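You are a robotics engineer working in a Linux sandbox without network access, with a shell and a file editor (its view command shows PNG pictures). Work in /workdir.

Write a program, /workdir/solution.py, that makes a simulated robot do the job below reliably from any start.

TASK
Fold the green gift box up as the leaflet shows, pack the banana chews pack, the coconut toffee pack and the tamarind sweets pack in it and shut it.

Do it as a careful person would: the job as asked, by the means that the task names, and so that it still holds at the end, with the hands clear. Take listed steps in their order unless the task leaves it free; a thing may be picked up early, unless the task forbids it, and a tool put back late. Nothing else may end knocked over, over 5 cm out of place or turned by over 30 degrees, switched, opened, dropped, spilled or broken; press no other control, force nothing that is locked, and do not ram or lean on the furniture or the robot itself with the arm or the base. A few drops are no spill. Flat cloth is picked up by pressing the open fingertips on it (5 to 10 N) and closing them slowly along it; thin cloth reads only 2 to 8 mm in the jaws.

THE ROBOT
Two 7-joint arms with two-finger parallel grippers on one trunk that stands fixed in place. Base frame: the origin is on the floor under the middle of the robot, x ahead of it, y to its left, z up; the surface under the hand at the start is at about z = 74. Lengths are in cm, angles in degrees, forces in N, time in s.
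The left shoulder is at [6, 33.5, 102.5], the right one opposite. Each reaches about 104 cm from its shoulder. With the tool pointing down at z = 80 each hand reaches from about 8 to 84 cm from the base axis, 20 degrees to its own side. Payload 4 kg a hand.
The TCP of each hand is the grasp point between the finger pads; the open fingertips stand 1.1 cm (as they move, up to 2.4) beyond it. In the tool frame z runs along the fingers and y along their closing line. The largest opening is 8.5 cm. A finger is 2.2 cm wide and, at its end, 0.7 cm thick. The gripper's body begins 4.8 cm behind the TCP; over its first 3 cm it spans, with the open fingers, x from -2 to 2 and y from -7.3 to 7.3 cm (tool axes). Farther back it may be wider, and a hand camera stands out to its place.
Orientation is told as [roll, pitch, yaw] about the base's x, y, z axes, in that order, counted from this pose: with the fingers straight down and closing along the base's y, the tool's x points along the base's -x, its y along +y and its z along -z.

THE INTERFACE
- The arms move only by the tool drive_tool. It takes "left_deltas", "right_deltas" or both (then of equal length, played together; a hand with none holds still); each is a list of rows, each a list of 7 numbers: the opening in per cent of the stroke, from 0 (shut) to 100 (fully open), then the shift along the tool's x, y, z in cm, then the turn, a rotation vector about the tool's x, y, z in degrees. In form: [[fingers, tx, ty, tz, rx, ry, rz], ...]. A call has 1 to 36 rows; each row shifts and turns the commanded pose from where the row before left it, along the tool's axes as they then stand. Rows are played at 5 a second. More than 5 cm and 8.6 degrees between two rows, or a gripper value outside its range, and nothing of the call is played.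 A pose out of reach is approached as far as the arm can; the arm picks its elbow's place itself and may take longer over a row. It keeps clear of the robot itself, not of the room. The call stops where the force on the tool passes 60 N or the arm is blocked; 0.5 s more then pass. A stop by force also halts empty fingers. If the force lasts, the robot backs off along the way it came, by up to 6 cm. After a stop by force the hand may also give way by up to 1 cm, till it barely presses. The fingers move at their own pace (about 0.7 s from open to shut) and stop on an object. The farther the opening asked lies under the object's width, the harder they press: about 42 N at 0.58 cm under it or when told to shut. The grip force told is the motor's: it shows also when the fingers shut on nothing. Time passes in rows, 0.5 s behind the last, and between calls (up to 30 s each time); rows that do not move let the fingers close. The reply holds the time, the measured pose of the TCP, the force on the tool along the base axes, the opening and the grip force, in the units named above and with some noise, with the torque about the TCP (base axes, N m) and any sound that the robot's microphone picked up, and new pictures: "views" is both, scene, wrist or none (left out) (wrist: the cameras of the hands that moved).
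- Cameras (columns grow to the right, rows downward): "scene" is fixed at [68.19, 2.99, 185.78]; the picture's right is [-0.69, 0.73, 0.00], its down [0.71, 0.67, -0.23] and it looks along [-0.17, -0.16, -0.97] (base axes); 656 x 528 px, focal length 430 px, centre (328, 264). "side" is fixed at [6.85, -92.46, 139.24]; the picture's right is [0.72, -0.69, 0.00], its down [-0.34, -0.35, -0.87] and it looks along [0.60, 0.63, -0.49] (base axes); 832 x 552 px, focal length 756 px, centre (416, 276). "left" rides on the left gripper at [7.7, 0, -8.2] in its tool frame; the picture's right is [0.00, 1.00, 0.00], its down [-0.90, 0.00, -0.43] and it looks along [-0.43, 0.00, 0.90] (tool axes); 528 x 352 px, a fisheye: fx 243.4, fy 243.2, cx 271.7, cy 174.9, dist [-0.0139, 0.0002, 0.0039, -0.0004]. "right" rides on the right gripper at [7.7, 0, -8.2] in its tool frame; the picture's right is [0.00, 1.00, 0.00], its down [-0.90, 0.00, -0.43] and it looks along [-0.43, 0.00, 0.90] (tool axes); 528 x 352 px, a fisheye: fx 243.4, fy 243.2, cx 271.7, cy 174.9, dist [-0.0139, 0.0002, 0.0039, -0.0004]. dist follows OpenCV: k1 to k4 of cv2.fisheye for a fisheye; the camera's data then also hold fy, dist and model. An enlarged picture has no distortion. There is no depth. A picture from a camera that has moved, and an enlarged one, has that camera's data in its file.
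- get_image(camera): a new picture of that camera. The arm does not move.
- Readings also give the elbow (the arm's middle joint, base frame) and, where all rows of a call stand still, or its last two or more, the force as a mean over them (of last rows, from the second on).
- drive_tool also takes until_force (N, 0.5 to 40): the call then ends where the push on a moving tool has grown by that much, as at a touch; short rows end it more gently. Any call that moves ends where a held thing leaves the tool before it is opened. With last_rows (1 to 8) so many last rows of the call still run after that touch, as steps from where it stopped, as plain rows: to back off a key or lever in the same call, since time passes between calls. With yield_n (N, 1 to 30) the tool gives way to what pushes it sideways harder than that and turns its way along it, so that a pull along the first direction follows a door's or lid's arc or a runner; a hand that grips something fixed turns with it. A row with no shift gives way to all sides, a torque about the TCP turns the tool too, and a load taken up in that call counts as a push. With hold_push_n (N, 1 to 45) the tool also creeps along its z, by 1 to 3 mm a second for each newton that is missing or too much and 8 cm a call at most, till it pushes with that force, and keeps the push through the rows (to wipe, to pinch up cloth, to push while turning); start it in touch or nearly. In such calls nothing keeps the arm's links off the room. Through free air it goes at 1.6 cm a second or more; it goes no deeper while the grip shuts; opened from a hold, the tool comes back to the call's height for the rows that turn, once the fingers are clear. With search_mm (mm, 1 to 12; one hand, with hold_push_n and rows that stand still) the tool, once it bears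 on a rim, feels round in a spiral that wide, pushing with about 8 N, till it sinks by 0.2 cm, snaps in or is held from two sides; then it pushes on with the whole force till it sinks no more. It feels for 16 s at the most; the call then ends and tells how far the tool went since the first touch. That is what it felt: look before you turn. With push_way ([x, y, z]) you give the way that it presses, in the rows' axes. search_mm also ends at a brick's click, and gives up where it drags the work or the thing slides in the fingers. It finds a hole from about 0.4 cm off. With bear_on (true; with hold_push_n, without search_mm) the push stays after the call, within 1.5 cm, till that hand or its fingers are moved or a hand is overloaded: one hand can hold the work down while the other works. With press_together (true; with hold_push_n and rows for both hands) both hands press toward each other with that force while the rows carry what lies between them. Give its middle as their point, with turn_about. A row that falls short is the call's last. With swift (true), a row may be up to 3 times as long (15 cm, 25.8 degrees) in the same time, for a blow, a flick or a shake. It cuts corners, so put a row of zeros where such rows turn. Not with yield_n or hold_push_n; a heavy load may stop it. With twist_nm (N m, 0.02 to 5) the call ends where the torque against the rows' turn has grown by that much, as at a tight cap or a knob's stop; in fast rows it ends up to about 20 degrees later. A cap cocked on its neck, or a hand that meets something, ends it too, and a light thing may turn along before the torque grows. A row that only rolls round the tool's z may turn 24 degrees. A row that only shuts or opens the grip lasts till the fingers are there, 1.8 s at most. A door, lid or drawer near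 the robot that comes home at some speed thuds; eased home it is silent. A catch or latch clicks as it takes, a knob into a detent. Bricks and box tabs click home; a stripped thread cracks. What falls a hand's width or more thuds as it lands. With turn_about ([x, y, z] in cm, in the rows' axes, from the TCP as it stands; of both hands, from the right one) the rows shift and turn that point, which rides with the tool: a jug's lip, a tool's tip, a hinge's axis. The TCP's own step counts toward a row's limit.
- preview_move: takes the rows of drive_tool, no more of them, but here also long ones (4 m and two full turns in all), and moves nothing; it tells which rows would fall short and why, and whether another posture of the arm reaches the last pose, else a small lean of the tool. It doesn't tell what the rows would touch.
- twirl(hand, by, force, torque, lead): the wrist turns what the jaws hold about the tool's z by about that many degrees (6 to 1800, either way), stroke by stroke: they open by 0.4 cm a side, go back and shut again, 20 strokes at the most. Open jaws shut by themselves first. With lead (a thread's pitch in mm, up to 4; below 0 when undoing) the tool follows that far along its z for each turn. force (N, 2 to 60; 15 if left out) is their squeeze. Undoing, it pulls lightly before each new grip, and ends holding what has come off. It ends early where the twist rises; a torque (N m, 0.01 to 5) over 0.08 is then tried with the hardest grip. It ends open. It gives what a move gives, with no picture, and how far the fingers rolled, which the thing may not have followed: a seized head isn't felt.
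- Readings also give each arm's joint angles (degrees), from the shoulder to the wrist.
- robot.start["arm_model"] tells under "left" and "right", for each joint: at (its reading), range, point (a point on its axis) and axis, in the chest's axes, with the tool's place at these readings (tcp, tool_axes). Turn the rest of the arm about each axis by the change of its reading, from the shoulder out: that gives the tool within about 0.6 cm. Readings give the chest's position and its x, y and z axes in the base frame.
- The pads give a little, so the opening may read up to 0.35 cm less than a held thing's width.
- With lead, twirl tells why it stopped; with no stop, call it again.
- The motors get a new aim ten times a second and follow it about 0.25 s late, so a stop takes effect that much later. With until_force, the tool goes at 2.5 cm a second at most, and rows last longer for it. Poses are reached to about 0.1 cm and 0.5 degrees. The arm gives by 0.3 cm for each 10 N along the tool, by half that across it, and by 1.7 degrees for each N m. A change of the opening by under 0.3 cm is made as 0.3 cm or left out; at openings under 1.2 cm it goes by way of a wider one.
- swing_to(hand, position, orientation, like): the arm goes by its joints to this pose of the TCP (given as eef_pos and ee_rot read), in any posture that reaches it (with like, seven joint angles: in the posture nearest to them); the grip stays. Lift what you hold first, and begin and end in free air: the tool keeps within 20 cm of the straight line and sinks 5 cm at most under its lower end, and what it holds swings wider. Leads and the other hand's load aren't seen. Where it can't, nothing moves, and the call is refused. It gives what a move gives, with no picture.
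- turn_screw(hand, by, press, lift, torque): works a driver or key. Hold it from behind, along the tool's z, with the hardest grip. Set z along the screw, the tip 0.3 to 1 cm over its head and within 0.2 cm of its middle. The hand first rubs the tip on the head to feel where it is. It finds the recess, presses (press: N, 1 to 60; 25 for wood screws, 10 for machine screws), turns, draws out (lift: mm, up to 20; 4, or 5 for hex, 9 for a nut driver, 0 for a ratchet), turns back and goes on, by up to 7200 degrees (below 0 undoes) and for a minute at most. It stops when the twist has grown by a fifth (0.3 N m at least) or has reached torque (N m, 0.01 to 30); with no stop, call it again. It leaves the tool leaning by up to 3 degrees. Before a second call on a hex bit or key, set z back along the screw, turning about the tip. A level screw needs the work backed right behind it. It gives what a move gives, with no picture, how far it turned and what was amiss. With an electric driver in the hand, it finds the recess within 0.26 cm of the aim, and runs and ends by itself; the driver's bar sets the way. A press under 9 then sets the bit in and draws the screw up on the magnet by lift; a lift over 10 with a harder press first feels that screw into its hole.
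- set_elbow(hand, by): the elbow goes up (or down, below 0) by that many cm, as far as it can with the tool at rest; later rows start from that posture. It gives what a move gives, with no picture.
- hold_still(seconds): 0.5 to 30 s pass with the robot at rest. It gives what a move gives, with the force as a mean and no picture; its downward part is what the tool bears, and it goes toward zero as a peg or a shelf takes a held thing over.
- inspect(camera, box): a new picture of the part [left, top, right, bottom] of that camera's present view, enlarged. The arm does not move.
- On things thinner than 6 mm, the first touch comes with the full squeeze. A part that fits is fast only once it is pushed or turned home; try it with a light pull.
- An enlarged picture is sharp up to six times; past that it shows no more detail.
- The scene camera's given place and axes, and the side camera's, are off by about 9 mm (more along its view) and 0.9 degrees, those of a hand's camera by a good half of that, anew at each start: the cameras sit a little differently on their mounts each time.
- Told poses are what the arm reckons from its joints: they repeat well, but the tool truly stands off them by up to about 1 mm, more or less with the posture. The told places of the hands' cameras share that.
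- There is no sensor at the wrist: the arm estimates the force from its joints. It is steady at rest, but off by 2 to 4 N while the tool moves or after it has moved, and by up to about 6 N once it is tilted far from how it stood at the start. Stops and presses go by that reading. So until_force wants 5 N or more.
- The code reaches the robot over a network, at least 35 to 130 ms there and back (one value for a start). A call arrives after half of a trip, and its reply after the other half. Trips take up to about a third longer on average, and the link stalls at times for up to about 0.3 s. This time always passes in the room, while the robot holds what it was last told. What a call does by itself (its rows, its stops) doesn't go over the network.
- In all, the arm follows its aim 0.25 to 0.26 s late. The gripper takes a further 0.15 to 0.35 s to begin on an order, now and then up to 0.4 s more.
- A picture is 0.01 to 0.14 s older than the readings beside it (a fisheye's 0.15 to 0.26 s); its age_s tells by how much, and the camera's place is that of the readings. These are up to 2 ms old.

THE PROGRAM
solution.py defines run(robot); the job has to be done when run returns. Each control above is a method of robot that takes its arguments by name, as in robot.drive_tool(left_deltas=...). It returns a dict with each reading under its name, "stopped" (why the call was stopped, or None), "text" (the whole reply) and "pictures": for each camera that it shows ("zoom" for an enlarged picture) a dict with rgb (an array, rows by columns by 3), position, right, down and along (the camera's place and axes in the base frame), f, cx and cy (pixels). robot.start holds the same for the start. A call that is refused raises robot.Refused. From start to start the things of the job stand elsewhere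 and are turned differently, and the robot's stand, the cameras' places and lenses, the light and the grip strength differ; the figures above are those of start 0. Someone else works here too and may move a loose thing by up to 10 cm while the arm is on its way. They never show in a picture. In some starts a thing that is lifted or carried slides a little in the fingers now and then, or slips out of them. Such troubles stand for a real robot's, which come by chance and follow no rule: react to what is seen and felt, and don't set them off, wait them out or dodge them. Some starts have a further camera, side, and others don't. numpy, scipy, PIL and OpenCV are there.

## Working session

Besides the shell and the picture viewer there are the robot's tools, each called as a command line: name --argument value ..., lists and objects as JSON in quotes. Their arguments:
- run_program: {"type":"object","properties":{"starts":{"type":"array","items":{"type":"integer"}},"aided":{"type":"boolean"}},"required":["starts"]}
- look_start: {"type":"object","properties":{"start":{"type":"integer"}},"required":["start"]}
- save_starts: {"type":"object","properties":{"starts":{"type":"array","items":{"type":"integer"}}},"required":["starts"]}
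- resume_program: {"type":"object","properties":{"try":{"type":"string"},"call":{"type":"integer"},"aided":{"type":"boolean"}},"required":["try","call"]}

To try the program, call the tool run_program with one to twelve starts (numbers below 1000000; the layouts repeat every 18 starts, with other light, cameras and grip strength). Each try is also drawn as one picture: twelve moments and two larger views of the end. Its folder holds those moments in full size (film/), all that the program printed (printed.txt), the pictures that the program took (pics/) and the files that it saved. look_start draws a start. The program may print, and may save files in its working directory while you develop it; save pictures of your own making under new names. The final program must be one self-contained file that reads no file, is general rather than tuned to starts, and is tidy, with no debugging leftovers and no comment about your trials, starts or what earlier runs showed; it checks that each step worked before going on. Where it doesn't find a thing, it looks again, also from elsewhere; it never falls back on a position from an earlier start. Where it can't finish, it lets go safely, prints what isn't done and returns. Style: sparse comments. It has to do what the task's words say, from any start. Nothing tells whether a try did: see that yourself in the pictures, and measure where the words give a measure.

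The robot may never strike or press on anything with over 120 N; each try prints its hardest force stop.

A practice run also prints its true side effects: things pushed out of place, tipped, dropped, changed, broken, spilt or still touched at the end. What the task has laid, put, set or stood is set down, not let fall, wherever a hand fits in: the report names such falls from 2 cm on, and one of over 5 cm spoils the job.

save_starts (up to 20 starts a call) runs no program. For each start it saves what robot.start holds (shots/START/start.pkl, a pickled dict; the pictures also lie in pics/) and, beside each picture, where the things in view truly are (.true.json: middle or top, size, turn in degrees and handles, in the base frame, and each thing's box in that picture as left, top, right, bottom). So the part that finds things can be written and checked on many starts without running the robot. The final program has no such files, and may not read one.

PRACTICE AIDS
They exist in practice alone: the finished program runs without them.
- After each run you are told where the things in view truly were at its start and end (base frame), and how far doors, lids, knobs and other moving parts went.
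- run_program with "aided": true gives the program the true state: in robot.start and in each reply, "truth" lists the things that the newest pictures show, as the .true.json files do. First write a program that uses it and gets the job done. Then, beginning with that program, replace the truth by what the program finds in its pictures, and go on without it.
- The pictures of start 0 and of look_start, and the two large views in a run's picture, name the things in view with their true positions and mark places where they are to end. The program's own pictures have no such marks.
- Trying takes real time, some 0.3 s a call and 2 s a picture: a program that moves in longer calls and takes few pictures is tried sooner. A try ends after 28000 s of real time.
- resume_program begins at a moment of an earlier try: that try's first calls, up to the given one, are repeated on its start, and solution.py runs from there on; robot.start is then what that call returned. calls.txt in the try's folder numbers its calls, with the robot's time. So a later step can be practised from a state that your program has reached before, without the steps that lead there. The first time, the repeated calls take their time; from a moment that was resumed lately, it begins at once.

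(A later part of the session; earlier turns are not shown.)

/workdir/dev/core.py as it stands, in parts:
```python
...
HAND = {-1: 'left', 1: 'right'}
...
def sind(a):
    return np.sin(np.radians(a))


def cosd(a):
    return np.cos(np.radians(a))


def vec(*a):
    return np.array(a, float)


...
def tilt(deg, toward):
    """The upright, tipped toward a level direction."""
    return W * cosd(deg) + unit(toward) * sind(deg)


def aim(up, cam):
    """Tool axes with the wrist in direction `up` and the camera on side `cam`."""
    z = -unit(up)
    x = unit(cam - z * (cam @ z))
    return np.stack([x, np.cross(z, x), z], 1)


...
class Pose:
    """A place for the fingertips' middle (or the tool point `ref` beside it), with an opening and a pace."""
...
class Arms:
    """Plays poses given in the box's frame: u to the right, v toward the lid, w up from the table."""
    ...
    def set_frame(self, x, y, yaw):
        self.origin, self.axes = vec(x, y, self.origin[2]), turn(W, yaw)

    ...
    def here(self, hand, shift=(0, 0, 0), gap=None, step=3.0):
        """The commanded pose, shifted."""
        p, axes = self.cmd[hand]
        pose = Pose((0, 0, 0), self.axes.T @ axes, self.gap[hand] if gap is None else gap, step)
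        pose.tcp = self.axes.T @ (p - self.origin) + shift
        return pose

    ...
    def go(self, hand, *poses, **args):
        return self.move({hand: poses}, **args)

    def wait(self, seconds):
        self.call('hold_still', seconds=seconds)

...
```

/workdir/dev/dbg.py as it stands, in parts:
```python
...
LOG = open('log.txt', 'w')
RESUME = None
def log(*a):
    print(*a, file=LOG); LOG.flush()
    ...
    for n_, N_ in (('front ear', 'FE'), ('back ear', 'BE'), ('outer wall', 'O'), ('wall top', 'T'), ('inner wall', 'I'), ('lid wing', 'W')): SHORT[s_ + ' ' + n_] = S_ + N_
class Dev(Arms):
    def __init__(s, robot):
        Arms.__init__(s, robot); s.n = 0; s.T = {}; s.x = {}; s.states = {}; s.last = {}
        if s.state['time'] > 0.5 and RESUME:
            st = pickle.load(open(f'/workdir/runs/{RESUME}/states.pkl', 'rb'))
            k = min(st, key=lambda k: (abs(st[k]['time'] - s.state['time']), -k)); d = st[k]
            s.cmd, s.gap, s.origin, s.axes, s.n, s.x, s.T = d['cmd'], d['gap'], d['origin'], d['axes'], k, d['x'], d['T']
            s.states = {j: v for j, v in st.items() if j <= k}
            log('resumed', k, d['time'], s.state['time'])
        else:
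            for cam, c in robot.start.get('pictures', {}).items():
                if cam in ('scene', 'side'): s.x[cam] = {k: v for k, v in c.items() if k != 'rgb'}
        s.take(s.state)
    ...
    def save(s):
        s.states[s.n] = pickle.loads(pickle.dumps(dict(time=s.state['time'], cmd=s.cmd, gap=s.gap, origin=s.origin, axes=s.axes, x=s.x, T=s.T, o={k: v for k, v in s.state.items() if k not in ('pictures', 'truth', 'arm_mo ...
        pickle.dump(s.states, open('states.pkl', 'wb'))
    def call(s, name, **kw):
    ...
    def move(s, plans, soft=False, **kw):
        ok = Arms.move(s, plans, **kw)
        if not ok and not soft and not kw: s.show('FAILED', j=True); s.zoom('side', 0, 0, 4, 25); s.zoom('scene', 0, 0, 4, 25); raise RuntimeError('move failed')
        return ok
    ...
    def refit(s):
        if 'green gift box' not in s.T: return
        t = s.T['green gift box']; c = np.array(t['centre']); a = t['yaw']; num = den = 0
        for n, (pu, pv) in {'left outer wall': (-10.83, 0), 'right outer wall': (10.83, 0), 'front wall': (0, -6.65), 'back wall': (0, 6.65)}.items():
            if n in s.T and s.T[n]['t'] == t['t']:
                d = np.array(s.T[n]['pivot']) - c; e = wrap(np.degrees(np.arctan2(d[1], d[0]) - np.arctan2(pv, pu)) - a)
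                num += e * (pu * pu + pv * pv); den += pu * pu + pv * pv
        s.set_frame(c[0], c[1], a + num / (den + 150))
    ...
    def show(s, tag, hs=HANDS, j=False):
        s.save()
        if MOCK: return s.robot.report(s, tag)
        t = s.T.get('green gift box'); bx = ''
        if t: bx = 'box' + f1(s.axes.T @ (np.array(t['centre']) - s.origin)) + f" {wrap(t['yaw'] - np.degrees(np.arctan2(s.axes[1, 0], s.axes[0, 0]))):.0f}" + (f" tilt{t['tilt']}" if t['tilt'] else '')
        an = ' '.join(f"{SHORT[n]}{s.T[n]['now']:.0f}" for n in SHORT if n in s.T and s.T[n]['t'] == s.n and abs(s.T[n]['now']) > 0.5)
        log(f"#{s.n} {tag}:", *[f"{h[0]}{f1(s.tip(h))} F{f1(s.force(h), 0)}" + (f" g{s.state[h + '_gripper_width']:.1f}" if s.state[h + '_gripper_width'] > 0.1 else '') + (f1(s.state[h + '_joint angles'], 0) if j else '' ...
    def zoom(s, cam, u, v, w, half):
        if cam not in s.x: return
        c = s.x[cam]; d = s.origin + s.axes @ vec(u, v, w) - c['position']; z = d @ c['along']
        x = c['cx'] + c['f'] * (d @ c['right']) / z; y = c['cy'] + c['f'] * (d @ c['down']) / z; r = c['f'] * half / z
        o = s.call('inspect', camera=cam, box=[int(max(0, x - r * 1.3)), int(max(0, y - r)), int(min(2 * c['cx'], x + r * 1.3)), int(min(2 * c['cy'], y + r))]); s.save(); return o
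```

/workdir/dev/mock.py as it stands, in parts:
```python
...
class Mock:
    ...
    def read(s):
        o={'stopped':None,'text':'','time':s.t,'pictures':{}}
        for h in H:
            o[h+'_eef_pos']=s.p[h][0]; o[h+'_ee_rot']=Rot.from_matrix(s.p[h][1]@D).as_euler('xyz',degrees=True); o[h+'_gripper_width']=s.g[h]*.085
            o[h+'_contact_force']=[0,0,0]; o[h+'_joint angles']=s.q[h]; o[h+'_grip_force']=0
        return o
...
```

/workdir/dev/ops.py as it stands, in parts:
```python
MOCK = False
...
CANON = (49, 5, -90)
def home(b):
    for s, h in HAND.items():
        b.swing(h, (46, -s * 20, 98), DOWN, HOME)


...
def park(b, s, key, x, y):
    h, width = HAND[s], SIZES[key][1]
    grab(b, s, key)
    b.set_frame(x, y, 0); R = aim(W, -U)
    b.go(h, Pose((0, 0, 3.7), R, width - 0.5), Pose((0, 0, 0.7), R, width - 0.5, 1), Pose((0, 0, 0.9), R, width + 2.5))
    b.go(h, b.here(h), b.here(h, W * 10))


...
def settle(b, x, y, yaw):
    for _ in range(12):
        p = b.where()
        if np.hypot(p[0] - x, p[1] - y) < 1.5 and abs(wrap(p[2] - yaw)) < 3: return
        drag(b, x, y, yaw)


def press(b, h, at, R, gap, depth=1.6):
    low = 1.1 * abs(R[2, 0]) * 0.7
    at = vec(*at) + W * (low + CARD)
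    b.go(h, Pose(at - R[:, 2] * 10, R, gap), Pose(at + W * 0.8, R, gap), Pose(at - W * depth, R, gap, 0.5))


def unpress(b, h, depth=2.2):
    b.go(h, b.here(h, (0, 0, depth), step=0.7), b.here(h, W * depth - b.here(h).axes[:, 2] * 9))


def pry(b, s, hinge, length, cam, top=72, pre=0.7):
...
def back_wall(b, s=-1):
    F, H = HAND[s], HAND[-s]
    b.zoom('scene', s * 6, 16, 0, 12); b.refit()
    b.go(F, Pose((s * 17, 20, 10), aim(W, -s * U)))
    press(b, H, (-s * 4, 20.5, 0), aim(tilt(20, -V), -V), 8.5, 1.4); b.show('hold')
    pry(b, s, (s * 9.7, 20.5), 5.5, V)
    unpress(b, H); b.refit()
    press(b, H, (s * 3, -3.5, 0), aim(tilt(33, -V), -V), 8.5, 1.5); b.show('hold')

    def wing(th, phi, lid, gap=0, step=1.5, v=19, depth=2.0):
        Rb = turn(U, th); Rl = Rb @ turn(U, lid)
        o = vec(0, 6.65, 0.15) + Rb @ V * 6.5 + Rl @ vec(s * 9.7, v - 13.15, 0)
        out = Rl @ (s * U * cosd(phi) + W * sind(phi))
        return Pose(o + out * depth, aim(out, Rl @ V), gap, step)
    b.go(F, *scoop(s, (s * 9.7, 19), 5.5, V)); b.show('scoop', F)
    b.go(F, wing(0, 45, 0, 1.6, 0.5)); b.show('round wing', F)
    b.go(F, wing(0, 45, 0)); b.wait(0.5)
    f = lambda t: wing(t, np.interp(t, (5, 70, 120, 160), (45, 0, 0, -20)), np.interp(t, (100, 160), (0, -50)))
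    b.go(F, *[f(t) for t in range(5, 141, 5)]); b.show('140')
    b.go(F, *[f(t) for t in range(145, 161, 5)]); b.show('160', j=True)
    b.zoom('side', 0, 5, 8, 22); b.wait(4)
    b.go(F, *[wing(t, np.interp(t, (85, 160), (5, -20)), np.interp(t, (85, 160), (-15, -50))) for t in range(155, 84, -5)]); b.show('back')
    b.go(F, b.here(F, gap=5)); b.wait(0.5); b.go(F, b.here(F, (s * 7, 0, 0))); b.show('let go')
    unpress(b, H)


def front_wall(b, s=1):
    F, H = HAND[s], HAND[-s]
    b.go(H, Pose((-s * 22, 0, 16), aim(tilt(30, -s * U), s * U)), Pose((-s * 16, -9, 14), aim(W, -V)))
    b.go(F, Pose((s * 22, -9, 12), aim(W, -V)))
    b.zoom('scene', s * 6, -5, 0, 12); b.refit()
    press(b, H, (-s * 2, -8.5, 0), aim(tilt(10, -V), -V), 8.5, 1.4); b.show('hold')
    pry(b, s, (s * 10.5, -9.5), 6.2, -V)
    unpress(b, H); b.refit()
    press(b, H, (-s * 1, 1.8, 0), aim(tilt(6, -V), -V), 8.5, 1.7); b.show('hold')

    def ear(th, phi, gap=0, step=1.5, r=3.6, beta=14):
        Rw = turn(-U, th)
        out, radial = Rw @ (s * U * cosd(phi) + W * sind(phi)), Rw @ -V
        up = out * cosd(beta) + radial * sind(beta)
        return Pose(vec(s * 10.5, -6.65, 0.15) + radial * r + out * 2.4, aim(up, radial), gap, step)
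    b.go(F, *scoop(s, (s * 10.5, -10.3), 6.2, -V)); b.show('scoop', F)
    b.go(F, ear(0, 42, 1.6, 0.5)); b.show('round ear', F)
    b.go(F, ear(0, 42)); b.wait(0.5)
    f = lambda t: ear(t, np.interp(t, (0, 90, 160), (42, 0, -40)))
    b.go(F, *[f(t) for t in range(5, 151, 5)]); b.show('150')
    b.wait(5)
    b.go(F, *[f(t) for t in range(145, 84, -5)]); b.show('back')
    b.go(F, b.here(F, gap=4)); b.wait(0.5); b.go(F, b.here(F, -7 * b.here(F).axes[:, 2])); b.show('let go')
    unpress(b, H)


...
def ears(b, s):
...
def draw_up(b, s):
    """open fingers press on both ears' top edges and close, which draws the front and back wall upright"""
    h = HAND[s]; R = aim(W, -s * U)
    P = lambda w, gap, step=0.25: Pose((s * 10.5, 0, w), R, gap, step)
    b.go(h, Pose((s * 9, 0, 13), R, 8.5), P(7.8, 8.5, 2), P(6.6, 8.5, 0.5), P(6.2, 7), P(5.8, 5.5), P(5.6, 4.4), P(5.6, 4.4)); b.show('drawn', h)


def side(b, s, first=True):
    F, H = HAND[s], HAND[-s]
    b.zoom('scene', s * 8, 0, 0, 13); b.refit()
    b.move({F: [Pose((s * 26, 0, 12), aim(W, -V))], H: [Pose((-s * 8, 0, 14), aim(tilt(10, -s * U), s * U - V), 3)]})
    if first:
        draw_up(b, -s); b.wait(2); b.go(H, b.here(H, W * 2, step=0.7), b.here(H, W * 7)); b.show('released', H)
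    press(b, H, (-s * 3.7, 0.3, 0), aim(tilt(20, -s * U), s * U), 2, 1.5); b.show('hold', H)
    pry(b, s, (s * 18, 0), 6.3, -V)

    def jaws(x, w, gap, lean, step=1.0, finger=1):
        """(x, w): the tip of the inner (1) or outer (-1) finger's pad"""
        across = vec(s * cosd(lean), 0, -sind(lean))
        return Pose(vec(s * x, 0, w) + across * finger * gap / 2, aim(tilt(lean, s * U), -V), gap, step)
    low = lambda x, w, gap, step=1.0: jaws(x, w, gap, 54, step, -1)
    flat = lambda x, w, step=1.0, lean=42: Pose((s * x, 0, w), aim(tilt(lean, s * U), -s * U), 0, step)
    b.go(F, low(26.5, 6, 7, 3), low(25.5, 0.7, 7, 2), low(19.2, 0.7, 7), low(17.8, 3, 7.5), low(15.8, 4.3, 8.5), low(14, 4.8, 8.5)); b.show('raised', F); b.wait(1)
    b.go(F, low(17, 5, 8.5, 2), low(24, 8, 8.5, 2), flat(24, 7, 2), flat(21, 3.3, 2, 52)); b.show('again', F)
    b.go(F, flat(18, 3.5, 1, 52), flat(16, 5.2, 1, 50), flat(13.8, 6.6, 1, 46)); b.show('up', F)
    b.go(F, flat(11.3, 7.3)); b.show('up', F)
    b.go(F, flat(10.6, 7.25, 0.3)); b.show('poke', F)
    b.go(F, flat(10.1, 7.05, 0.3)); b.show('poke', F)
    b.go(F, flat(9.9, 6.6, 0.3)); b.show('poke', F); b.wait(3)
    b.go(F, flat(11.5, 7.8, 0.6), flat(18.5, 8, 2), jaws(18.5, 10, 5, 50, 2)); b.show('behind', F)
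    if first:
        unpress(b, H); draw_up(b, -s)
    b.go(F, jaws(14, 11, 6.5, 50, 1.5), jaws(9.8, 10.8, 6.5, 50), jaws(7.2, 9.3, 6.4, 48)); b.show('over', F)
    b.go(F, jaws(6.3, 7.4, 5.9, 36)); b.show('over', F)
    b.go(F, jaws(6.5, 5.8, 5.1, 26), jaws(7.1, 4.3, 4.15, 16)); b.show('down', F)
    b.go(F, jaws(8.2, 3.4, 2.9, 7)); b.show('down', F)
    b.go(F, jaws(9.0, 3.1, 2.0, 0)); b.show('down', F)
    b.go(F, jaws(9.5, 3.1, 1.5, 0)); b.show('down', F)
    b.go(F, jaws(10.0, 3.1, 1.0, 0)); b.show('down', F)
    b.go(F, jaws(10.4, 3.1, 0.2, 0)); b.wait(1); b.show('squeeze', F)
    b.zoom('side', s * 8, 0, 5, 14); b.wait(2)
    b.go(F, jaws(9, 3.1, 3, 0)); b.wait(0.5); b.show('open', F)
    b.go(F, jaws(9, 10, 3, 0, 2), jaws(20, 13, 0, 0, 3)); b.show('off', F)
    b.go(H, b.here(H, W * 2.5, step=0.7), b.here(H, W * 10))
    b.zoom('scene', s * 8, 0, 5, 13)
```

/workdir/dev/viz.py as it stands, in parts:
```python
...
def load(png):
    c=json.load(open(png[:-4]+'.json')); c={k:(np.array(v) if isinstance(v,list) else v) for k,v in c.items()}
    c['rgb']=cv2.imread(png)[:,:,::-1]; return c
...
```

View /workdir/tmp/m.png

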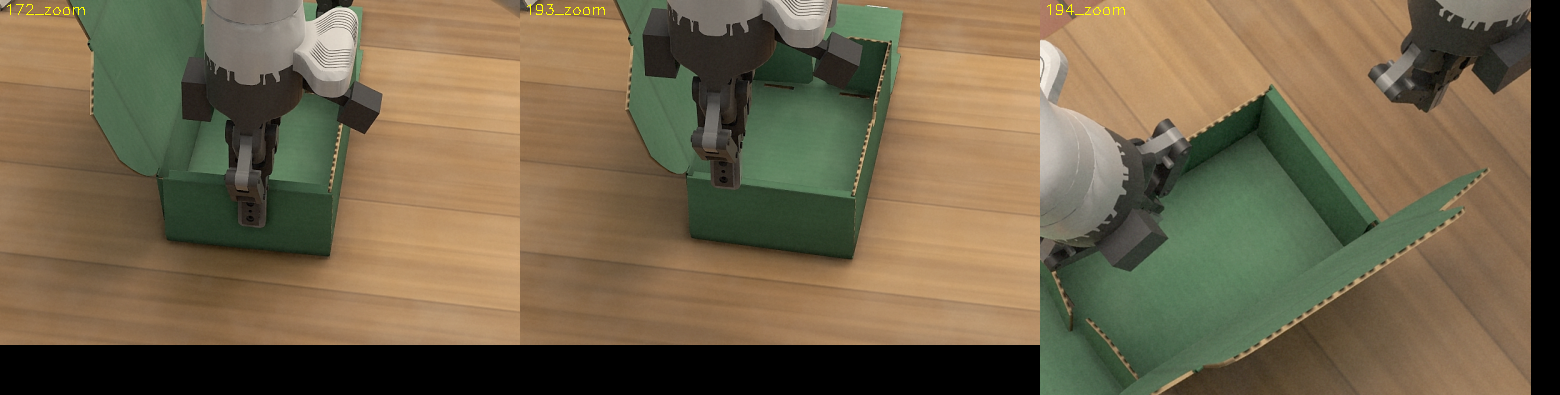

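```bash
cd /workdir; python3 - <<'EOF'
import re
p='dev/dbg.py'; t=open(p).read()
t=t.replace('''    def __init__(s, robot):
        Arms.__init__(s, robot);''','''    def __init__(s, robot):
        if not MOCK: robot = Replay(robot)
        Arms.__init__(s, robot);''')
t=t.replace("if s.state['time'] > 0.5 and RESUME:","if s.state['time'] > 0.5 and isinstance(RESUME, str):")
t=t.replace('class Dev(Arms):','''def packed(o, f):
    o = dict(o); o['pictures'] = {k: dict(c, rgb=f(c['rgb'])) for k, c in o.get('pictures', {}).items()}; return o
class Replay:
    """records all replies; with RESUME = (run, n) hands back the first n recorded ones"""
    def __init__(s, robot):
        s.robot, s.Refused, s.old, s.k, s.rec = robot, robot.Refused, [], 0, open('replies.pkl', 'wb')
        if isinstance(RESUME, tuple) and robot.start['time'] > 0.5:
            f = open(f'/workdir/runs/{RESUME[0]}/replies.pkl', 'rb'); s.old = [pickle.load(f) for _ in range(RESUME[1] + 1)]
        s.start = s.next('start', lambda: robot.start)
    def next(s, name, get):
        if s.k < len(s.old):
            was, o = s.old[s.k]; assert was == name, (s.k, was, name)
            pickle.dump((name, o), s.rec); o = packed(o, lambda x: cv2.imdecode(x, 1))
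            if s.k == len(s.old) - 1: LOG.seek(0); LOG.truncate(); log('resumed', s.k, o.get('time'), s.robot.start['time'])
        else:
            o = get(); pickle.dump((name, packed(o, lambda x: cv2.imencode('.png', x, [cv2.IMWRITE_PNG_COMPRESSION, 1])[1])), s.rec)
        s.rec.flush(); s.k += 1; return o
    def __getattr__(s, name): return lambda **kw: s.next(name, lambda: getattr(s.robot, name)(**kw))
class Dev(Arms):''')
t=t.replace("        pickle.dump(s.states, open('states.pkl', 'wb'))","        if MOCK or s.robot.k >= len(s.robot.old): pickle.dump(s.states, open('states.pkl', 'wb'))")
open(p,'w').write(t)
p='dev/ops.py'; t=open(p).read()
t=t.replace("b.zoom('side', 0, 5, 8, 22); b.wait(4)","b.wait(25)").replace("b.show('150')\n    b.wait(5)","b.show('150')\n    b.wait(20)")
t=t[:t.index('def side(')]+'''def side(b, s, first=True):
    F, H = HAND[s], HAND[-s]
    b.zoom('scene', s * 8, 0, 0, 13); b.refit()
    b.move({F: [Pose((s * 26, 0, 12), aim(W, -V))], H: [Pose((-s * 8, 0, 14), aim(tilt(10, -s * U), s * U - V), 3)]})
    press(b, H, (-s * 3.7, 0.3, 0), aim(tilt(20, -s * U), s * U), 2, 1.5); b.show('hold', H)
    pry(b, s, (s * 18, 0), 6.3, -V)

    def jaws(x, w, gap, lean, step=1.0, finger=1, v=0):
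        """(x, w): the tip of the inner (1) or outer (-1) finger's pad"""
        across = vec(s * cosd(lean), 0, -sind(lean))
        return Pose(vec(s * x, v, w) + across * finger * gap / 2, aim(tilt(lean, s * U), -V), gap, step)
    low = lambda x, w, gap, step=1.0: jaws(x, w, gap, 54, step, -1)
    flat = lambda x, w, step=1.0, lean=42: Pose((s * x, 0, w), aim(tilt(lean, s * U), -s * U), 0, step)
    b.go(F, low(26.5, 6, 7, 3), low(25.5, 0.7, 7, 2), low(19.2, 0.7, 7), low(17.8, 3, 7.5), low(15.8, 4.3, 8.5), low(14, 4.8, 8.5)); b.show('raised', F); b.wait(1)
    b.go(F, low(17, 5, 8.5, 2), low(24, 8, 8.5, 2), flat(24, 7, 2), flat(21, 3.3, 2, 52)); b.show('again', F)
    b.go(F, flat(18, 3.5, 1, 52), flat(16, 5.2, 1, 50), flat(13.8, 6.6, 1, 46), flat(11.3, 7.3)); b.show('up', F); b.wait(3)
    b.go(F, flat(12.5, 7.6, 0.6), flat(18.5, 8, 2), jaws(18.5, 10, 5, 50, 2)); b.show('behind', F)
    unpress(b, H); draw_up(b, -s); b.zoom('scene', 0, 0, 0, 18); b.show('drawn', H); b.refit()
    b.go(F, jaws(14, 11, 6.5, 50, 1.5), jaws(9.8, 10.8, 6.5, 50), jaws(7.2, 9.3, 6.4, 48)); b.show('over', F)
    b.go(F, jaws(6.3, 7.4, 5.9, 36), jaws(6.5, 5.8, 5.1, 26), jaws(7.1, 4.3, 4.15, 16), jaws(8.2, 3.4, 2.9, 7), jaws(9.0, 3.1, 2.0, 0)); b.show('down', F)
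    b.go(F, jaws(9.5, 3.1, 1.5, 0), jaws(10.4, 3.1, 0.2, 0)); b.wait(4); b.show('squeeze', F)
    top = lambda x, w, lean, step: jaws(x, w, 0, lean, step, v=2.6)
    b.go(F, jaws(9, 3.1, 3, 0)); b.wait(0.5)
    b.go(F, jaws(8.5, 9, 4, 0, 2), top(17, 10, 30, 2), top(17.5, 6.5, 50, 2))
    b.zoom('side', s * 8, 0, 5, 14); b.show('loose', F); b.refit()
    b.go(F, top(15.3, 6.2, 50, 1), top(13.2, 7.0, 45, 1), top(10.8, 7.35, 30, 1), top(10.4, 6.8, 15, 0.3), top(10.2, 6.1, 5, 0.3)); b.show('press', F)
    b.go(H, b.here(H, W * 2, step=0.7), b.here(H, W * 6)); b.show('H off', F)
    b.go(H, jaws(-4, 12, 0, -25, 3, v=-2), jaws(3, 6, 0, -50, 2, v=-2), jaws(4.5, 3, 0, -50, 1, v=-2)); b.show('H in')
    for x in (9.8, 10.1):
        b.go(H, jaws(x, 2.2, 0, -50, 0.5, v=-2)); b.show('push')
    for w in (5.7, 5.3, 4.9, 4.5, 4.1):
        b.go(F, top(10.2, w, 5, 0.2)); b.show('press')
        if 'click' in b.state['text']: break
    b.wait(2)
    b.go(H, jaws(6, 4, 0, -45, 1, v=-2), jaws(-4, 12, 0, -25, 3, v=-2)); b.show('H out')
    b.go(F, top(10.2, 8, 0, 0.6), top(17, 12, 0, 2)); b.show('off', F)
    b.zoom('scene', 0, 0, 5, 18); b.show('end', F)
'''
open(p,'w').write(t)
EOF
cat > dev/a6.py <<'EOF'

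def build(b):
    b.refit(); home(b)
    if MOCK: b.set_frame(*CANON)
    else:
        b.zoom('scene', 0, 8, 0, 45)
        park(b, -1, 'banana', 42, 46); park(b, -1, 'coconut', 56, 46); park(b, 1, 'tamarind', 42, -38)
        home(b); b.refit(); b.zoom('scene', 0, 8, 0, 22); b.refit()
        settle(b, *CANON)
    back_wall(b); b.show('back')
    front_wall(b)
    ears(b, 1); ears(b, -1); b.zoom('scene', 0, 0, 0, 20); b.show('ears')
    side(b, -1); side(b, 1)


def run(robot):
    build(Dev(robot))
EOF
dev/mk ops.py a6.py; python3 dev/mock.py 2>&1 | grep -v ': *$' | tail -30
```

```text
  30s scoop: table 1.1 llink
 101s scoop: table 1.1 rlink
 103s round ear: right j4=143
 110s 150: table 0.7 rblock right j4=143
 133s back: table 0.7 rblock
 136s let go: table 0.7 rblock
 180s hold: left j7=158
 233s raised: table 1.1 llink left j7=159
 249s behind: left j7=158
 280s push: hands 2.0 follower/link
 281s push: hands 1.9 link/palm
 282s press: hands 1.7 link/palm
 283s press: hands 1.4 link/palm
 284s press: hands 1.2 link/palm
 285s press: hands 1.0 palm/link
 285s press: hands 0.7 palm/link
 290s H out: hands 0.7 palm/link
 314s raised: table 1.1 rlink
 362s push: hands 2.0 link/follower
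 362s push: hands 1.9 palm/link
 363s press: hands 1.7 palm/link
 364s press: hands 1.4 palm/link
 365s press: hands 1.2 palm/link
 366s press: hands 1.0 link/palm
 367s press: hands 0.7 link/palm
 371s H out: hands 0.7 link/palm
```

run_program --starts '[16]' --aided true

```text
start 16: the program ran to its end; ended at 485 s after 177 calls; force stops 0; side effects: none; picture: runs/033_start16/film.png
truly, at the start (base frame, cm): green gift box middle [52.9, -4.0, 74.1], turned -69.0 degrees; banana chews pack middle [44.2, 39.0, 75.1], turned -81.0 degrees; green gift box inside top [53.2, -3.9, 74.3], turned -69.0 degrees; coconut toffee pack middle [56.3, 27.6, 75.1], turned 3.0 degrees; tamarind sweets pack middle [40.9, -32.8, 75.1], turned -10.0 degrees; green gift box left inner wall middle [45.3, 15.8, 74.1], turned to 0.0 degrees (shut 90.0, open 0.0); green gift box left wall top middle [46.6, 12.5, 74.1], turned to 0.0 degrees (shut 90.0, open 0.0); green gift box front wall middle [43.6, -7.5, 74.1], turned to 0.0 degrees (shut 90.0, open 0.0); green gift box right front ear middle [48.6, -20.1, 74.1], turned to -0.0 degrees (shut 90.0, open 0.0); green gift box left outer wall middle [47.8, 9.2, 74.1], turned to 0.0 degrees (shut 90.0, open 0.0); green gift box left front ear middle [38.9, 5.1, 74.1], turned to -0.0 degrees (shut 90.0, open 0.0); green gift box right outer wall middle [57.9, -17.2, 74.1], turned to 0.0 degrees (shut 90.0, open 0.0); green gift box left back ear middle [57.2, 12.1, 74.1], turned to 0.0 degrees (shut 90.0, open 0.0); green gift box right wall top middle [59.2, -20.5, 74.1], turned to 0.0 degrees (shut 90.0, open 0.0); green gift box right inner wall middle [60.4, -23.8, 74.1], turned to 0.0 degrees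 (shut 90.0, open 0.0); green gift box back wall middle [62.1, -0.5, 74.1], turned to -0.0 degrees (shut 90.0, open 0.0)
truly, at the end (base frame, cm): green gift box middle [49.0, 4.9, 74.1], turned -89.0 degrees; banana chews pack middle [42.1, 46.1, 75.1], turned 180.0 degrees; green gift box inside top [49.4, 4.9, 74.3], turned -89.0 degrees; coconut toffee pack middle [56.1, 46.1, 75.1], turned 0.0 degrees; tamarind sweets pack middle [42.0, -38.1, 75.1], turned 0.0 degrees; green gift box right lid wing middle [58.4, -7.0, 86.8], turned to 0.1 degrees (shut 90.0, open 0.0); green gift box right inner wall middle [49.3, -7.1, 81.1], turned to 74.1 degrees (shut 90.0, open 0.0); green gift box right wall top middle [49.4, -10.0, 79.6], turned to 32.5 degrees (shut 90.0, open 0.0); green gift box left inner wall middle [48.7, 17.1, 81.2], turned to 74.5 degrees (shut 90.0, open 0.0); green gift box lid middle [58.1, 5.1, 86.7], turned to -20.3 degrees (shut 90.0, open 0.0); green gift box left lid wing middle [57.7, 17.2, 86.9], turned to 3.2 degrees (shut 90.0, open 0.0); green gift box left front ear middle [45.0, 15.4, 77.3], turned to 88.2 degrees (shut 90.0, open 0.0); green gift box right outer wall middle [49.3, -8.0, 76.7], turned to 51.7 degrees (shut 90.0, open 0.0); green gift box left back ear middle [52.4, 15.5, 77.3], turned to 88.5 degrees (shut 90.0, open 0.0); green gift box left wall top middle [48.6, 19.9, 79.5], turned to 29.0 degrees (shut 90.0, open 0.0); green gift box right back ear middle [53.0, -5.6, 77.3], turned to 88.5 degrees (shut 90.0, open 0.0)
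truly, parts that move: green gift box left inner wall turns from 90 (shut) to 0 (open) degrees: 0 at the start, 0 to 137.4 on the way, 74.5 at the end; green gift box left wall top turns from 90 (shut) to 0 (open) degrees: 0 at the start, 0 to 58 on the way, 29 at the end; green gift box front wall turns from 90 (shut) to 0 (open) degrees: 0 at the start, 0 to 147.9 on the way, 89 at the end; green gift box right front ear turns from 90 (shut) to 0 (open) degrees: -0 at the start, -34.7 to 151 on the way, 102.3 at the end; green gift box left outer wall turns from 90 (shut) to 0 (open) degrees: 0 at the start, -0.1 to 90.6 on the way, 50.2 at the end; green gift box left front ear turns from 90 (shut) to 0 (open) degrees: -0 at the start, -32.1 to 151.9 on the way, 88.2 at the end; green gift box right outer wall turns from 90 (shut) to 0 (open) degrees: 0 at the start, -0.1 to 90.5 on the way, 51.7 at the end; green gift box left back ear turns from 90 (shut) to 0 (open) degrees: 0 at the start, -59.7 to 152.8 on the way, 88.5 at the end
```

```bash
cd /workdir; dev/lg | cut -c1-200 | sed -n '14,200p'
```

```text
#40 round wing: l[-11.0 19.1 1.6] F[4 -1 -1] g1.6 box[-0.1 -0.0 0.1] 0 LT1 LW39
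#43 140: l[-11.6 0.5 10.5] F[-1 1 10] g0.3 r[-3.0 -3.3 0.7] F[3 -4 27] g8.6 box[-0.1 0.1 0.1] 0 FW1 BW135 LID-26 LBE-1 LT1 LW-9
#44 160: l[-11.6 -0.6 9.4] F[-2 0 23] g0.3[-44 92 -60 77 -7 75 140] r[-3.0 -3.3 0.7] F[3 -3 27] g8.6[60 50 -2 102 74 32 52] box[-0.1 0.1 0.1] 0 FW1 BW147 LID-32 LBE-25 LT1 LW-18
#46 back: l[-11.6 9.1 12.3] F[1 -1 4] g0.3 r[-3.1 -3.3 0.7] F[3 -3 27] g8.6 box[-0.1 0.1 0.1] 0 FW1 BW86 LID-17 LBE-33 LT1 LW5
#49 let go: l[-19.0 9.1 12.2] F[3 -1 1] g5.0 r[-3.1 -3.3 0.7] F[2 -3 27] g8.6 box[-0.1 0.1 0.1] 0 FW1 BW87 LID-19 LBE-33 LT1 LW4
#50 back: l[-19.0 9.1 12.1] F[3 -1 0] g5.0 r[-2.9 -8.3 9.0] F[-1 1 0] g8.5 box[-0.1 0.1 0.1] 0 FW1 BW87 LID-19 LBE-33 LT1 LW4
#54 hold: l[-1.9 -8.4 0.4] F[-3 -4 33] g8.6 r[22.1 -9.1 12.0] F[-1 1 -1] box[0.0 0.0 0.2] 0 BW87 LBE-33 LT1 RT1
#55 in e=-0.10: r[17.2 -9.4 -0.1] F[12 2 4] box[0.0 0.0 0.2] 0 BW87 LBE-33 LT1 RBE-33 RT1
#56    72: r[13.2 -9.4 5.7] F[5 -1 12] box[0.0 0.0 0.2] 0 BW87 LT1 RFE70 RBE-33 RT1
#58    off: r[16.0 -9.4 9.3] F[-1 1 -1] box[0.0 0.0 0.2] 0 BW87 LT1 RFE37 RBE-33 RT1
#60 hold: l[-0.9 1.9 0.3] F[-2 -9 31] g8.6 r[16.0 -9.5 9.3] F[0 1 0] box[0.0 0.0 0.1] 0 BW86 LID-19 LBE-33 LT1 RFE37 RBE-33 RT1
#61 scoop: r[11.7 -10.3 3.6] F[-2 0 -3] g7.1 box[0.0 0.0 0.1] 0 BW86 LID-19 LBE-33 LT1 RFE37 RBE-33 RT1
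#62 round ear: r[12.4 -10.3 1.8] F[-2 1 -2] g1.6 box[0.0 0.0 0.1] 0 BW86 LID-19 LBE-33 LT1 RFE37 RBE-33 RT1
#65 150: l[-0.7 2.1 0.3] F[-0 -6 30] g8.6 r[12.6 -4.4 3.2] F[4 -3 -2] g0.3 box[0.1 0.1 0.1] 0 FW147 BW86 LID-19 LFE-28 LBE-33 RFE-35 RBE-33 RT1
#67 back: l[-0.7 2.1 0.3] F[0 -6 30] g8.6 r[13.1 -6.7 3.7] F[0 4 -5] g0.3 box[0.1 0.2 0.1] 0 FW84 BW86 LID-19 LFE-16 LBE-33 RFE2 RBE-33 RT1
#70 let go: l[-0.7 2.1 0.3] F[-0 -6 30] g8.6 r[19.9 -6.7 5.4] F[-3 0 -3] g4.0 box[0.1 0.2 0.1] 0 FW84 BW86 LID-19 LFE-16 LBE-33 RFE2 RBE-33
#74 hold: l[-2.9 -0.4 0.3] F[-2 -7 26] g7.3 r[24.2 -3.0 12.1] F[-2 2 -1] box[0.0 0.0 0.1] 0 FW84 BW86 LID-19 LFE-16 LBE-33 LT1 RFE2
#76 ear 1 -1: r[6.8 -3.5 1.1] F[-0 1 -2] box[0.0 0.0 0.1] 0 FW82 BW86 LFE-16 LBE-33 LT1 RFE151 RBE-33
#78    off: r[17.8 -0.5 10.1] F[-1 1 -2] box[0.0 0.0 0.1] 0 FW82 BW86 LFE-16 LBE-33 RFE88 RBE-33
#80 ear 1 1: r[6.8 3.7 1.1] F[-1 -1 -1] box[0.0 0.0 0.1] 0 FW82 BW81 LFE-16 LBE-33 RFE88 RBE152
#82    off: r[17.8 0.6 10.1] F[-2 1 -2] box[0.0 0.1 0.1] 0 FW82 BW81 LFE-16 LBE-33 RFE88 RBE88
   #83>> stopped in row 5 (left hand): the held thing left the tool; the commanded pose is now the measured one
#87 hold: l[-24.0 -3.0 12.0] F[2 -0 -0] r[2.9 -0.6 0.3] F[3 -3 20] g7.2 box[0.0 0.0 0.1] 0 FW82 BW81 LID-19 LFE-16 LT1 RFE87 RBE88
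#89 ear -1 -1: l[-6.8 -3.4 1.1] F[2 -1 -1] box[0.0 0.0 0.1] 0 FW83 BW81 LFE152 LBE-33 LT1 RFE87 RBE88
#91    off: l[-17.7 -0.5 10.0] F[3 -0 0] box[0.0 0.0 0.1] 0 FW82 BW81 LFE88 LBE-33 LT1 LW4 RFE87 RBE88
#93 ear -1 1: l[-6.6 3.6 1.0] F[1 -1 -0] box[0.0 0.0 0.1] 0 FW82 BW78 LFE88 LBE153 LT1 LW4 RFE87 RBE88
#95    off: l[-17.7 0.5 10.1] F[3 -1 -1] box[0.0 0.0 0.1] 0 FW82 BW78 LFE88 LBE88 LT1 LW4 RFE87 RBE88
   #96>> stopped in row 5 (right hand): the held thing left the tool; the commanded pose is now the measured one
#98 ears: l[-17.7 0.5 10.2] F[2 -1 0] r[3.0 -1.5 10.1] F[1 -0 -0] g7.0 box[0.0 0.0 0.1] 0 FW82 BW78 LID-19 LFE88 LBE88 LT1 LW4 RFE87 RBE88
#101 hold: r[3.6 0.3 0.5] F[5 -5 25] g2.0 box[0.0 0.0 0.1] 0 FW82 BW78 LID-19 LFE88 LBE88 RFE87 RBE88
#102 in e=-0.15: l[-24.8 -0.1 -0.0] F[-11 -2 3] box[0.0 0.0 0.1] 0 FW82 BW78 LID-19 LFE88 LT1 RFE87 RBE88
#103    72: l[-20.6 -0.1 5.7] F[-1 -2 8] box[0.0 0.0 0.1] 0 FW82 BW78 LFE88 LBE88 LT9 LI62 RFE87 RBE88
#105    off: l[-23.4 -0.2 9.4] F[3 -1 -0] box[0.0 0.0 0.1] 0 FW82 BW78 LID-19 LBE88 LI31 RFE87 RBE88
#106 raised: l[-11.5 -0.1 8.3] F[0 -0 -1] g8.5 box[0.0 0.0 0.1] 0 FW82 BW78 LFE88 LBE88 LO57 LT1 LI30 LW4 RFE87 RBE88
#108 again: l[-20.9 -0.1 3.4] F[2 -1 1] box[0.0 0.0 0.1] 0 FW82 BW78 LFE88 LBE88 LO27 LT1 LI30 RFE87 RBE88
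#109 up: l[-11.2 -0.1 7.4] F[0 -1 -1] box[0.0 0.0 0.1] 0 FW82 BW78 LFE90 LBE90 LO90 LT1 LI30 LW4 RFE87 RBE88
#111 behind: l[-20.0 -0.1 8.3] F[3 -0 1] g5.0 box[-0.1 0.0 0.1] 0 FW82 BW78 LFE88 LBE88 LO48 LT1 LI30 RFE87 RBE88
#113 drawn: r[10.4 0.2 5.9] F[0 2 4] g4.4 box[-0.1 0.0 0.1] 0 BW92 LFE88 LO48 LT1 LI30 LW4 RFE87 RBE89
#114 drawn: r[10.4 0.2 5.9] F[0 2 4] g4.4 box[-0.1 0.0 0.1] 0 BW92 LFE88 LO48 LT1 LI30 LW4 RFE87 RBE89
#115 over: l[-9.3 -0.1 7.0] F[1 -3 -0] g6.6 box[0.0 0.0 0.1] -0 LFE90 LBE90 LO90 LT8 LI51 LW3 RFE87 RBE89
#116 down: l[-9.9 -0.0 3.2] F[3 -1 -1] g2.2 box[-0.1 0.0 0.1] -0 LFE90 LBE90 LO90 LT19 LI137 LW3 RFE87 RBE88
#118 squeeze: l[-10.6 -0.1 3.2] F[-1 -1 0] g0.9 box[-0.1 0.0 0.1] -0 LFE90 LBE90 LO90 LT58 LI121 LW3 RFE87 RBE87
#122 loose: l[-17.4 2.5 6.7] F[2 -1 -0] box[-0.3 0.0 0.1] -0 LFE88 LBE89 LO52 LT29 LI75 LW3 RFE88 RBE87 RO1
#123 press: l[-10.3 2.5 6.7] F[-4 -3 9] box[0.0 0.0 0.1] 0 LFE88 LBE89 LO56 LT32 LI86 LW3 RFE87 RBE87 RO1
#124 H off: l[-10.2 2.6 6.7] F[-3 -2 9] box[0.0 0.0 0.1] 0 BW92 LID-20 LFE90 LBE89 LO57 LT32 LI86 LW3 RFE87 RBE87
#125 H in: l[-10.2 2.5 6.7] F[-2 -2 9] r[-4.5 -2.0 3.0] F[-1 1 -3] box[-0.0 0.1 0.1] 0 FW89 BW92 LID-20 LFE91 LBE89 LO57 LT32 LI86 LW3 RFE87 RBE87
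#126 push: l[-10.2 2.5 6.7] F[-3 -2 9] r[-9.7 -2.0 2.2] F[3 0 -1] box[0.0 0.0 0.2] -1 FW89 BW92 LID-20 LFE91 LBE89 LO57 LT32 LI86 LW3 RFE87
#127 push: l[-10.2 2.6 6.7] F[-3 -1 10] r[-9.9 -2.0 2.2] F[4 -1 0] box[-0.2 -0.2 0.1] -2 FW89 BW92 LID-20 LFE91 LBE89 LO57 LT32 LI86 LW3 RFE87
#128 press: l[-10.3 2.6 6.7] F[-3 -4 17] r[-9.9 -2.0 2.2] F[4 -1 -0] box[-0.2 -0.2 0.1] -2 FW89 BW92 LID-20 LFE91 LBE89 LO57 LT32 LI87 LW3 RFE87
#129 press: l[-10.3 2.6 6.6] F[-5 -6 25] r[-9.9 -2.0 2.2] F[4 -0 -0] box[-0.2 -0.2 0.1] -2 FW89 BW92 LID-20 LFE91 LBE89 LO57 LT32 LI87 LW3 RFE87
#130 press: l[-10.3 2.6 6.6] F[-6 -7 32] r[-9.9 -1.9 2.2] F[4 -0 -0] box[-0.2 -0.2 0.1] -2 FW89 BW92 LID-20 LFE91 LBE89 LO57 LT32 LI87 LW3 RFE87
#131 press: l[-10.2 2.6 6.6] F[-7 -10 41] r[-9.9 -1.9 2.2] F[4 0 -1] box[-0.2 -0.2 0.1] -2 FW89 BW92 LID-20 LFE92 LBE89 LO57 LT32 LI87 LW3 RFE87
#132 press: l[-10.2 2.6 6.6] F[-7 -10 48] r[-9.9 -1.9 2.2] F[4 0 -1] box[-0.2 -0.2 0.1] -2 FW89 BW92 LID-20 LFE93 LBE89 LO57 LT31 LI88 LW3 RFE87
#134 H out: l[-10.1 2.7 6.6] F[-5 -9 47] r[4.0 -2.0 12.0] F[0 -0 -2] box[-0.1 -0.2 0.1] -2 FW89 BW91 LID-20 LFE103 LBE99 LO59 LT30 LI88 LW3 RFE87
#135 off: l[-17.0 2.5 12.1] F[0 -1 -0] box[-0.2 -0.2 0.1] -2 FW89 LID-20 LFE88 LBE88 LO52 LT29 LI75 LW3 RFE87 RBE87
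#136 end: l[-17.0 2.5 12.1] F[0 -1 -0] box[-0.2 -0.2 0.1] -2 FW89 LID-20 LFE88 LBE88 LO52 LT29 LI75 LW3 RFE87 RBE87
#139 hold: l[-3.6 0.3 0.6] F[-2 -8 29] g2.2 box[0.0 0.0 0.1] 0 FW89 BW90 LID-20 LFE88 LBE88 LO52 LT29 LI75 LW3 RBE87
#140 in e=-0.08: r[24.9 0.0 -0.1] F[15 -0 5] box[0.0 0.0 0.1] 0 FW89 BW90 LID-20 LFE88 LBE88 LO52 LT29 LI75
#141    72: r[20.5 0.1 5.7] F[5 -0 9] box[0.0 0.0 0.1] 0 FW89 BW90 LFE88 LBE88 LO52 LT29 LI75 RBE87 RT8 RI65
#143    off: r[23.5 0.0 9.3] F[-1 -0 0] box[0.0 0.0 0.1] 0 FW89 BW90 LID-20 LFE88 LBE88 LO52 LT29 LI75 RI32
#144 raised: r[11.5 -0.0 8.2] F[1 1 -2] g8.5 box[0.0 0.0 0.1] 0 FW89 BW89 LFE88 LBE88 LO52 LI75 RFE87 RBE87 RO56 RT1 RI32
#146 again: r[20.9 0.1 3.3] F[-1 1 -1] box[0.0 0.0 0.1] 0 FW89 BW89 LFE88 LBE88 LO52 LT29 LI75 RBE87 RO26 RT1 RI31
#147 up: r[11.2 0.0 7.4] F[-1 1 -1] box[0.0 0.0 0.1] 0 FW88 BW89 LFE88 LBE88 LO52 LI75 RFE90 RBE90 RO90 RT2 RI32
#149 behind: r[20.0 0.1 8.1] F[-3 0 -3] g5.0 box[0.1 0.1 0.1] 0 FW88 BW89 LFE88 LBE88 LO52 LT29 LI75 RBE88 RO48 RT1 RI32
   #150>> stopped in row 5 (left hand): the held thing left the tool; the commanded pose is now the measured one
   #152>> stopped in row 11 (left hand): the held thing left the tool; the commanded pose is now the measured one
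#153 drawn: l[-10.3 0.0 6.8] F[1 -7 27] g4.6 box[0.2 0.4 0.1] -1 LFE94 LBE94 LO50 LT30 LI91 LW3 RFE87 RBE88 RO47 RT1 RI32
#154 drawn: l[-10.3 0.0 6.8] F[1 -7 27] g4.6 box[0.2 0.4 0.1] -1 LFE95 LBE94 LO50 LT30 LI91 LW3 RFE87 RBE88 RO47 RT1 RI32
#155 over: r[9.4 -0.0 7.0] F[1 2 -1] g6.5 box[0.0 0.0 0.1] -0 LFE100 LBE99 LO51 LT30 LI91 RFE90 RBE90 RO90 RT8 RI52
#156 down: r[9.9 0.0 3.3] F[-2 1 4] g2.2 box[0.0 0.0 0.1] -0 LFE102 LBE102 LO51 LT29 LI91 LW3 RFE90 RBE90 RO90 RT18 RI138
#158 squeeze: r[10.5 -0.0 3.1] F[-0 3 1] g0.9 box[0.0 0.0 0.1] -0 LFE104 LBE104 LO51 LT29 LI91 LW3 RFE90 RBE90 RO90 RT58 RI121
#162 loose: r[17.4 2.6 6.4] F[-1 2 -2] box[0.0 0.0 0.1] -0 LFE106 LBE104 LO51 LT29 LI91 LW3 RBE88 RO52 RT31 RI74
#163 press: r[9.9 2.6 6.8] F[-1 -1 12] box[0.0 0.0 0.1] -0 LFE106 LBE105 LO51 LT29 LI91 RFE89 RBE89 RO88 RT59 RI80
   #164>> stopped in row 5 (left hand): the held thing left the tool; the commanded pose is now the measured one
#165 H off: r[10.0 2.7 6.6] F[-2 0 7] box[0.0 0.0 0.1] -0 LFE88 LBE88 LT29 LI75 LW3 RFE87 RBE88 RO61 RT35 RI83
#166 H in: l[4.5 -2.0 3.0] F[1 -1 1] r[10.0 2.7 6.6] F[-2 0 7] box[0.0 0.0 0.1] -0 FW89 BW89 LID-20 LFE88 LBE88 RFE87 RBE87 RO61 RT35 RI83
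#167 push: l[9.6 -2.1 2.1] F[-2 -4 3] r[10.2 2.8 6.6] F[1 0 6] box[0.3 -0.4 0.2] 3 FW89 BW89 LID-20 LFE88 RFE87 RBE87 RO61 RT35 RI83
#168 push: l[9.9 -2.1 2.1] F[-2 -4 2] r[10.2 2.8 6.6] F[1 -0 8] box[0.5 -0.7 0.1] 4 FW89 BW89 LID-20 LFE88 RFE87 RBE87 RO61 RT35 RI84
#169 press: l[9.9 -2.1 2.1] F[-2 -3 1] r[10.2 2.8 6.6] F[3 -2 15] box[0.5 -0.7 0.1] 4 FW89 BW89 LID-20 LFE88 RFE87 RBE87 RO61 RT35 RI84
#170 press: l[9.9 -2.1 2.1] F[-2 -3 1] r[10.2 2.8 6.6] F[3 -2 22] box[0.5 -0.7 0.1] 4 FW89 BW89 LID-20 LFE88 RFE87 RBE88 RO61 RT34 RI84
#171 press: l[9.9 -2.1 2.1] F[-3 -3 0] r[10.2 2.8 6.6] F[4 -5 29] box[0.5 -0.7 0.1] 4 FW89 BW89 LID-20 LFE88 RFE88 RBE88 RO61 RT33 RI85
#172 press: l[9.8 -2.1 2.1] F[-4 -3 -1] r[10.2 2.8 6.6] F[6 -7 36] box[0.5 -0.7 0.1] 4 FW89 BW89 LID-20 LFE88 RFE89 RBE89 RO61 RT33 RI85
#173 press: l[9.8 -2.0 2.1] F[-4 -2 -1] r[10.2 2.8 6.6] F[7 -8 43] box[0.5 -0.7 0.1] 4 FW89 BW89 LID-20 LFE88 RFE90 RBE90 RO62 RT32 RI86
#175 H out: l[-3.9 -2.0 11.9] F[2 -1 0] r[10.0 2.9 6.5] F[4 -8 42] box[0.5 -0.6 0.1] 5 BW89 LID-20 LFE88 LI74 LW3 RFE102 RBE103 RO63 RT32 RI86
#176 off: r[17.1 2.6 12.0] F[-1 1 -1] box[0.5 -0.7 0.1] 4 LID-20 LFE88 LBE88 LT29 LI74 LW3 RBE88 RO52 RT32 RI74
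#177 end: r[17.1 2.6 12.0] F[-1 1 -1] box[0.5 -0.7 0.1] 4 LID-20 LFE88 LBE88 LT29 LI74 LW3 RBE88 RO52 RT32 RI74
```

```bash
cd /workdir; python3 - <<'EOF'
p='dev/ops.py'; t=open(p).read()
t=t.replace("b.go(F, jaws(8.5, 9, 4, 0, 2), top(17, 10, 30, 2), top(17.5, 6.5, 50, 2))","b.go(F, jaws(8.5, 9.5, 4, 0, 2), top(19, 10, 30, 2), top(19.5, 4.2, 50, 2))")
t=t.replace("b.go(F, top(15.3, 6.2, 50, 1), top(13.2, 7.0, 45, 1), top(10.8, 7.35, 30, 1), top(10.4, 6.8, 15, 0.3)","b.go(F, top(15.2, 3.8, 50, 1), top(13.3, 4.9, 50, 1), top(11.4, 5.6, 48, 1), top(11.25, 6.7, 42, 0.5)); b.show('up', F)\n    b.go(F, top(10.8, 7.25, 30, 0.4), top(10.4, 6.8, 15, 0.3)")
open(p,'w').write(t)
EOF
cat > dev/a7.py <<'EOF'
RESUME = ('033_start16', 118)
EOF
dev/mk ops.py a6.py a7.py
```

```text
(no output)
```

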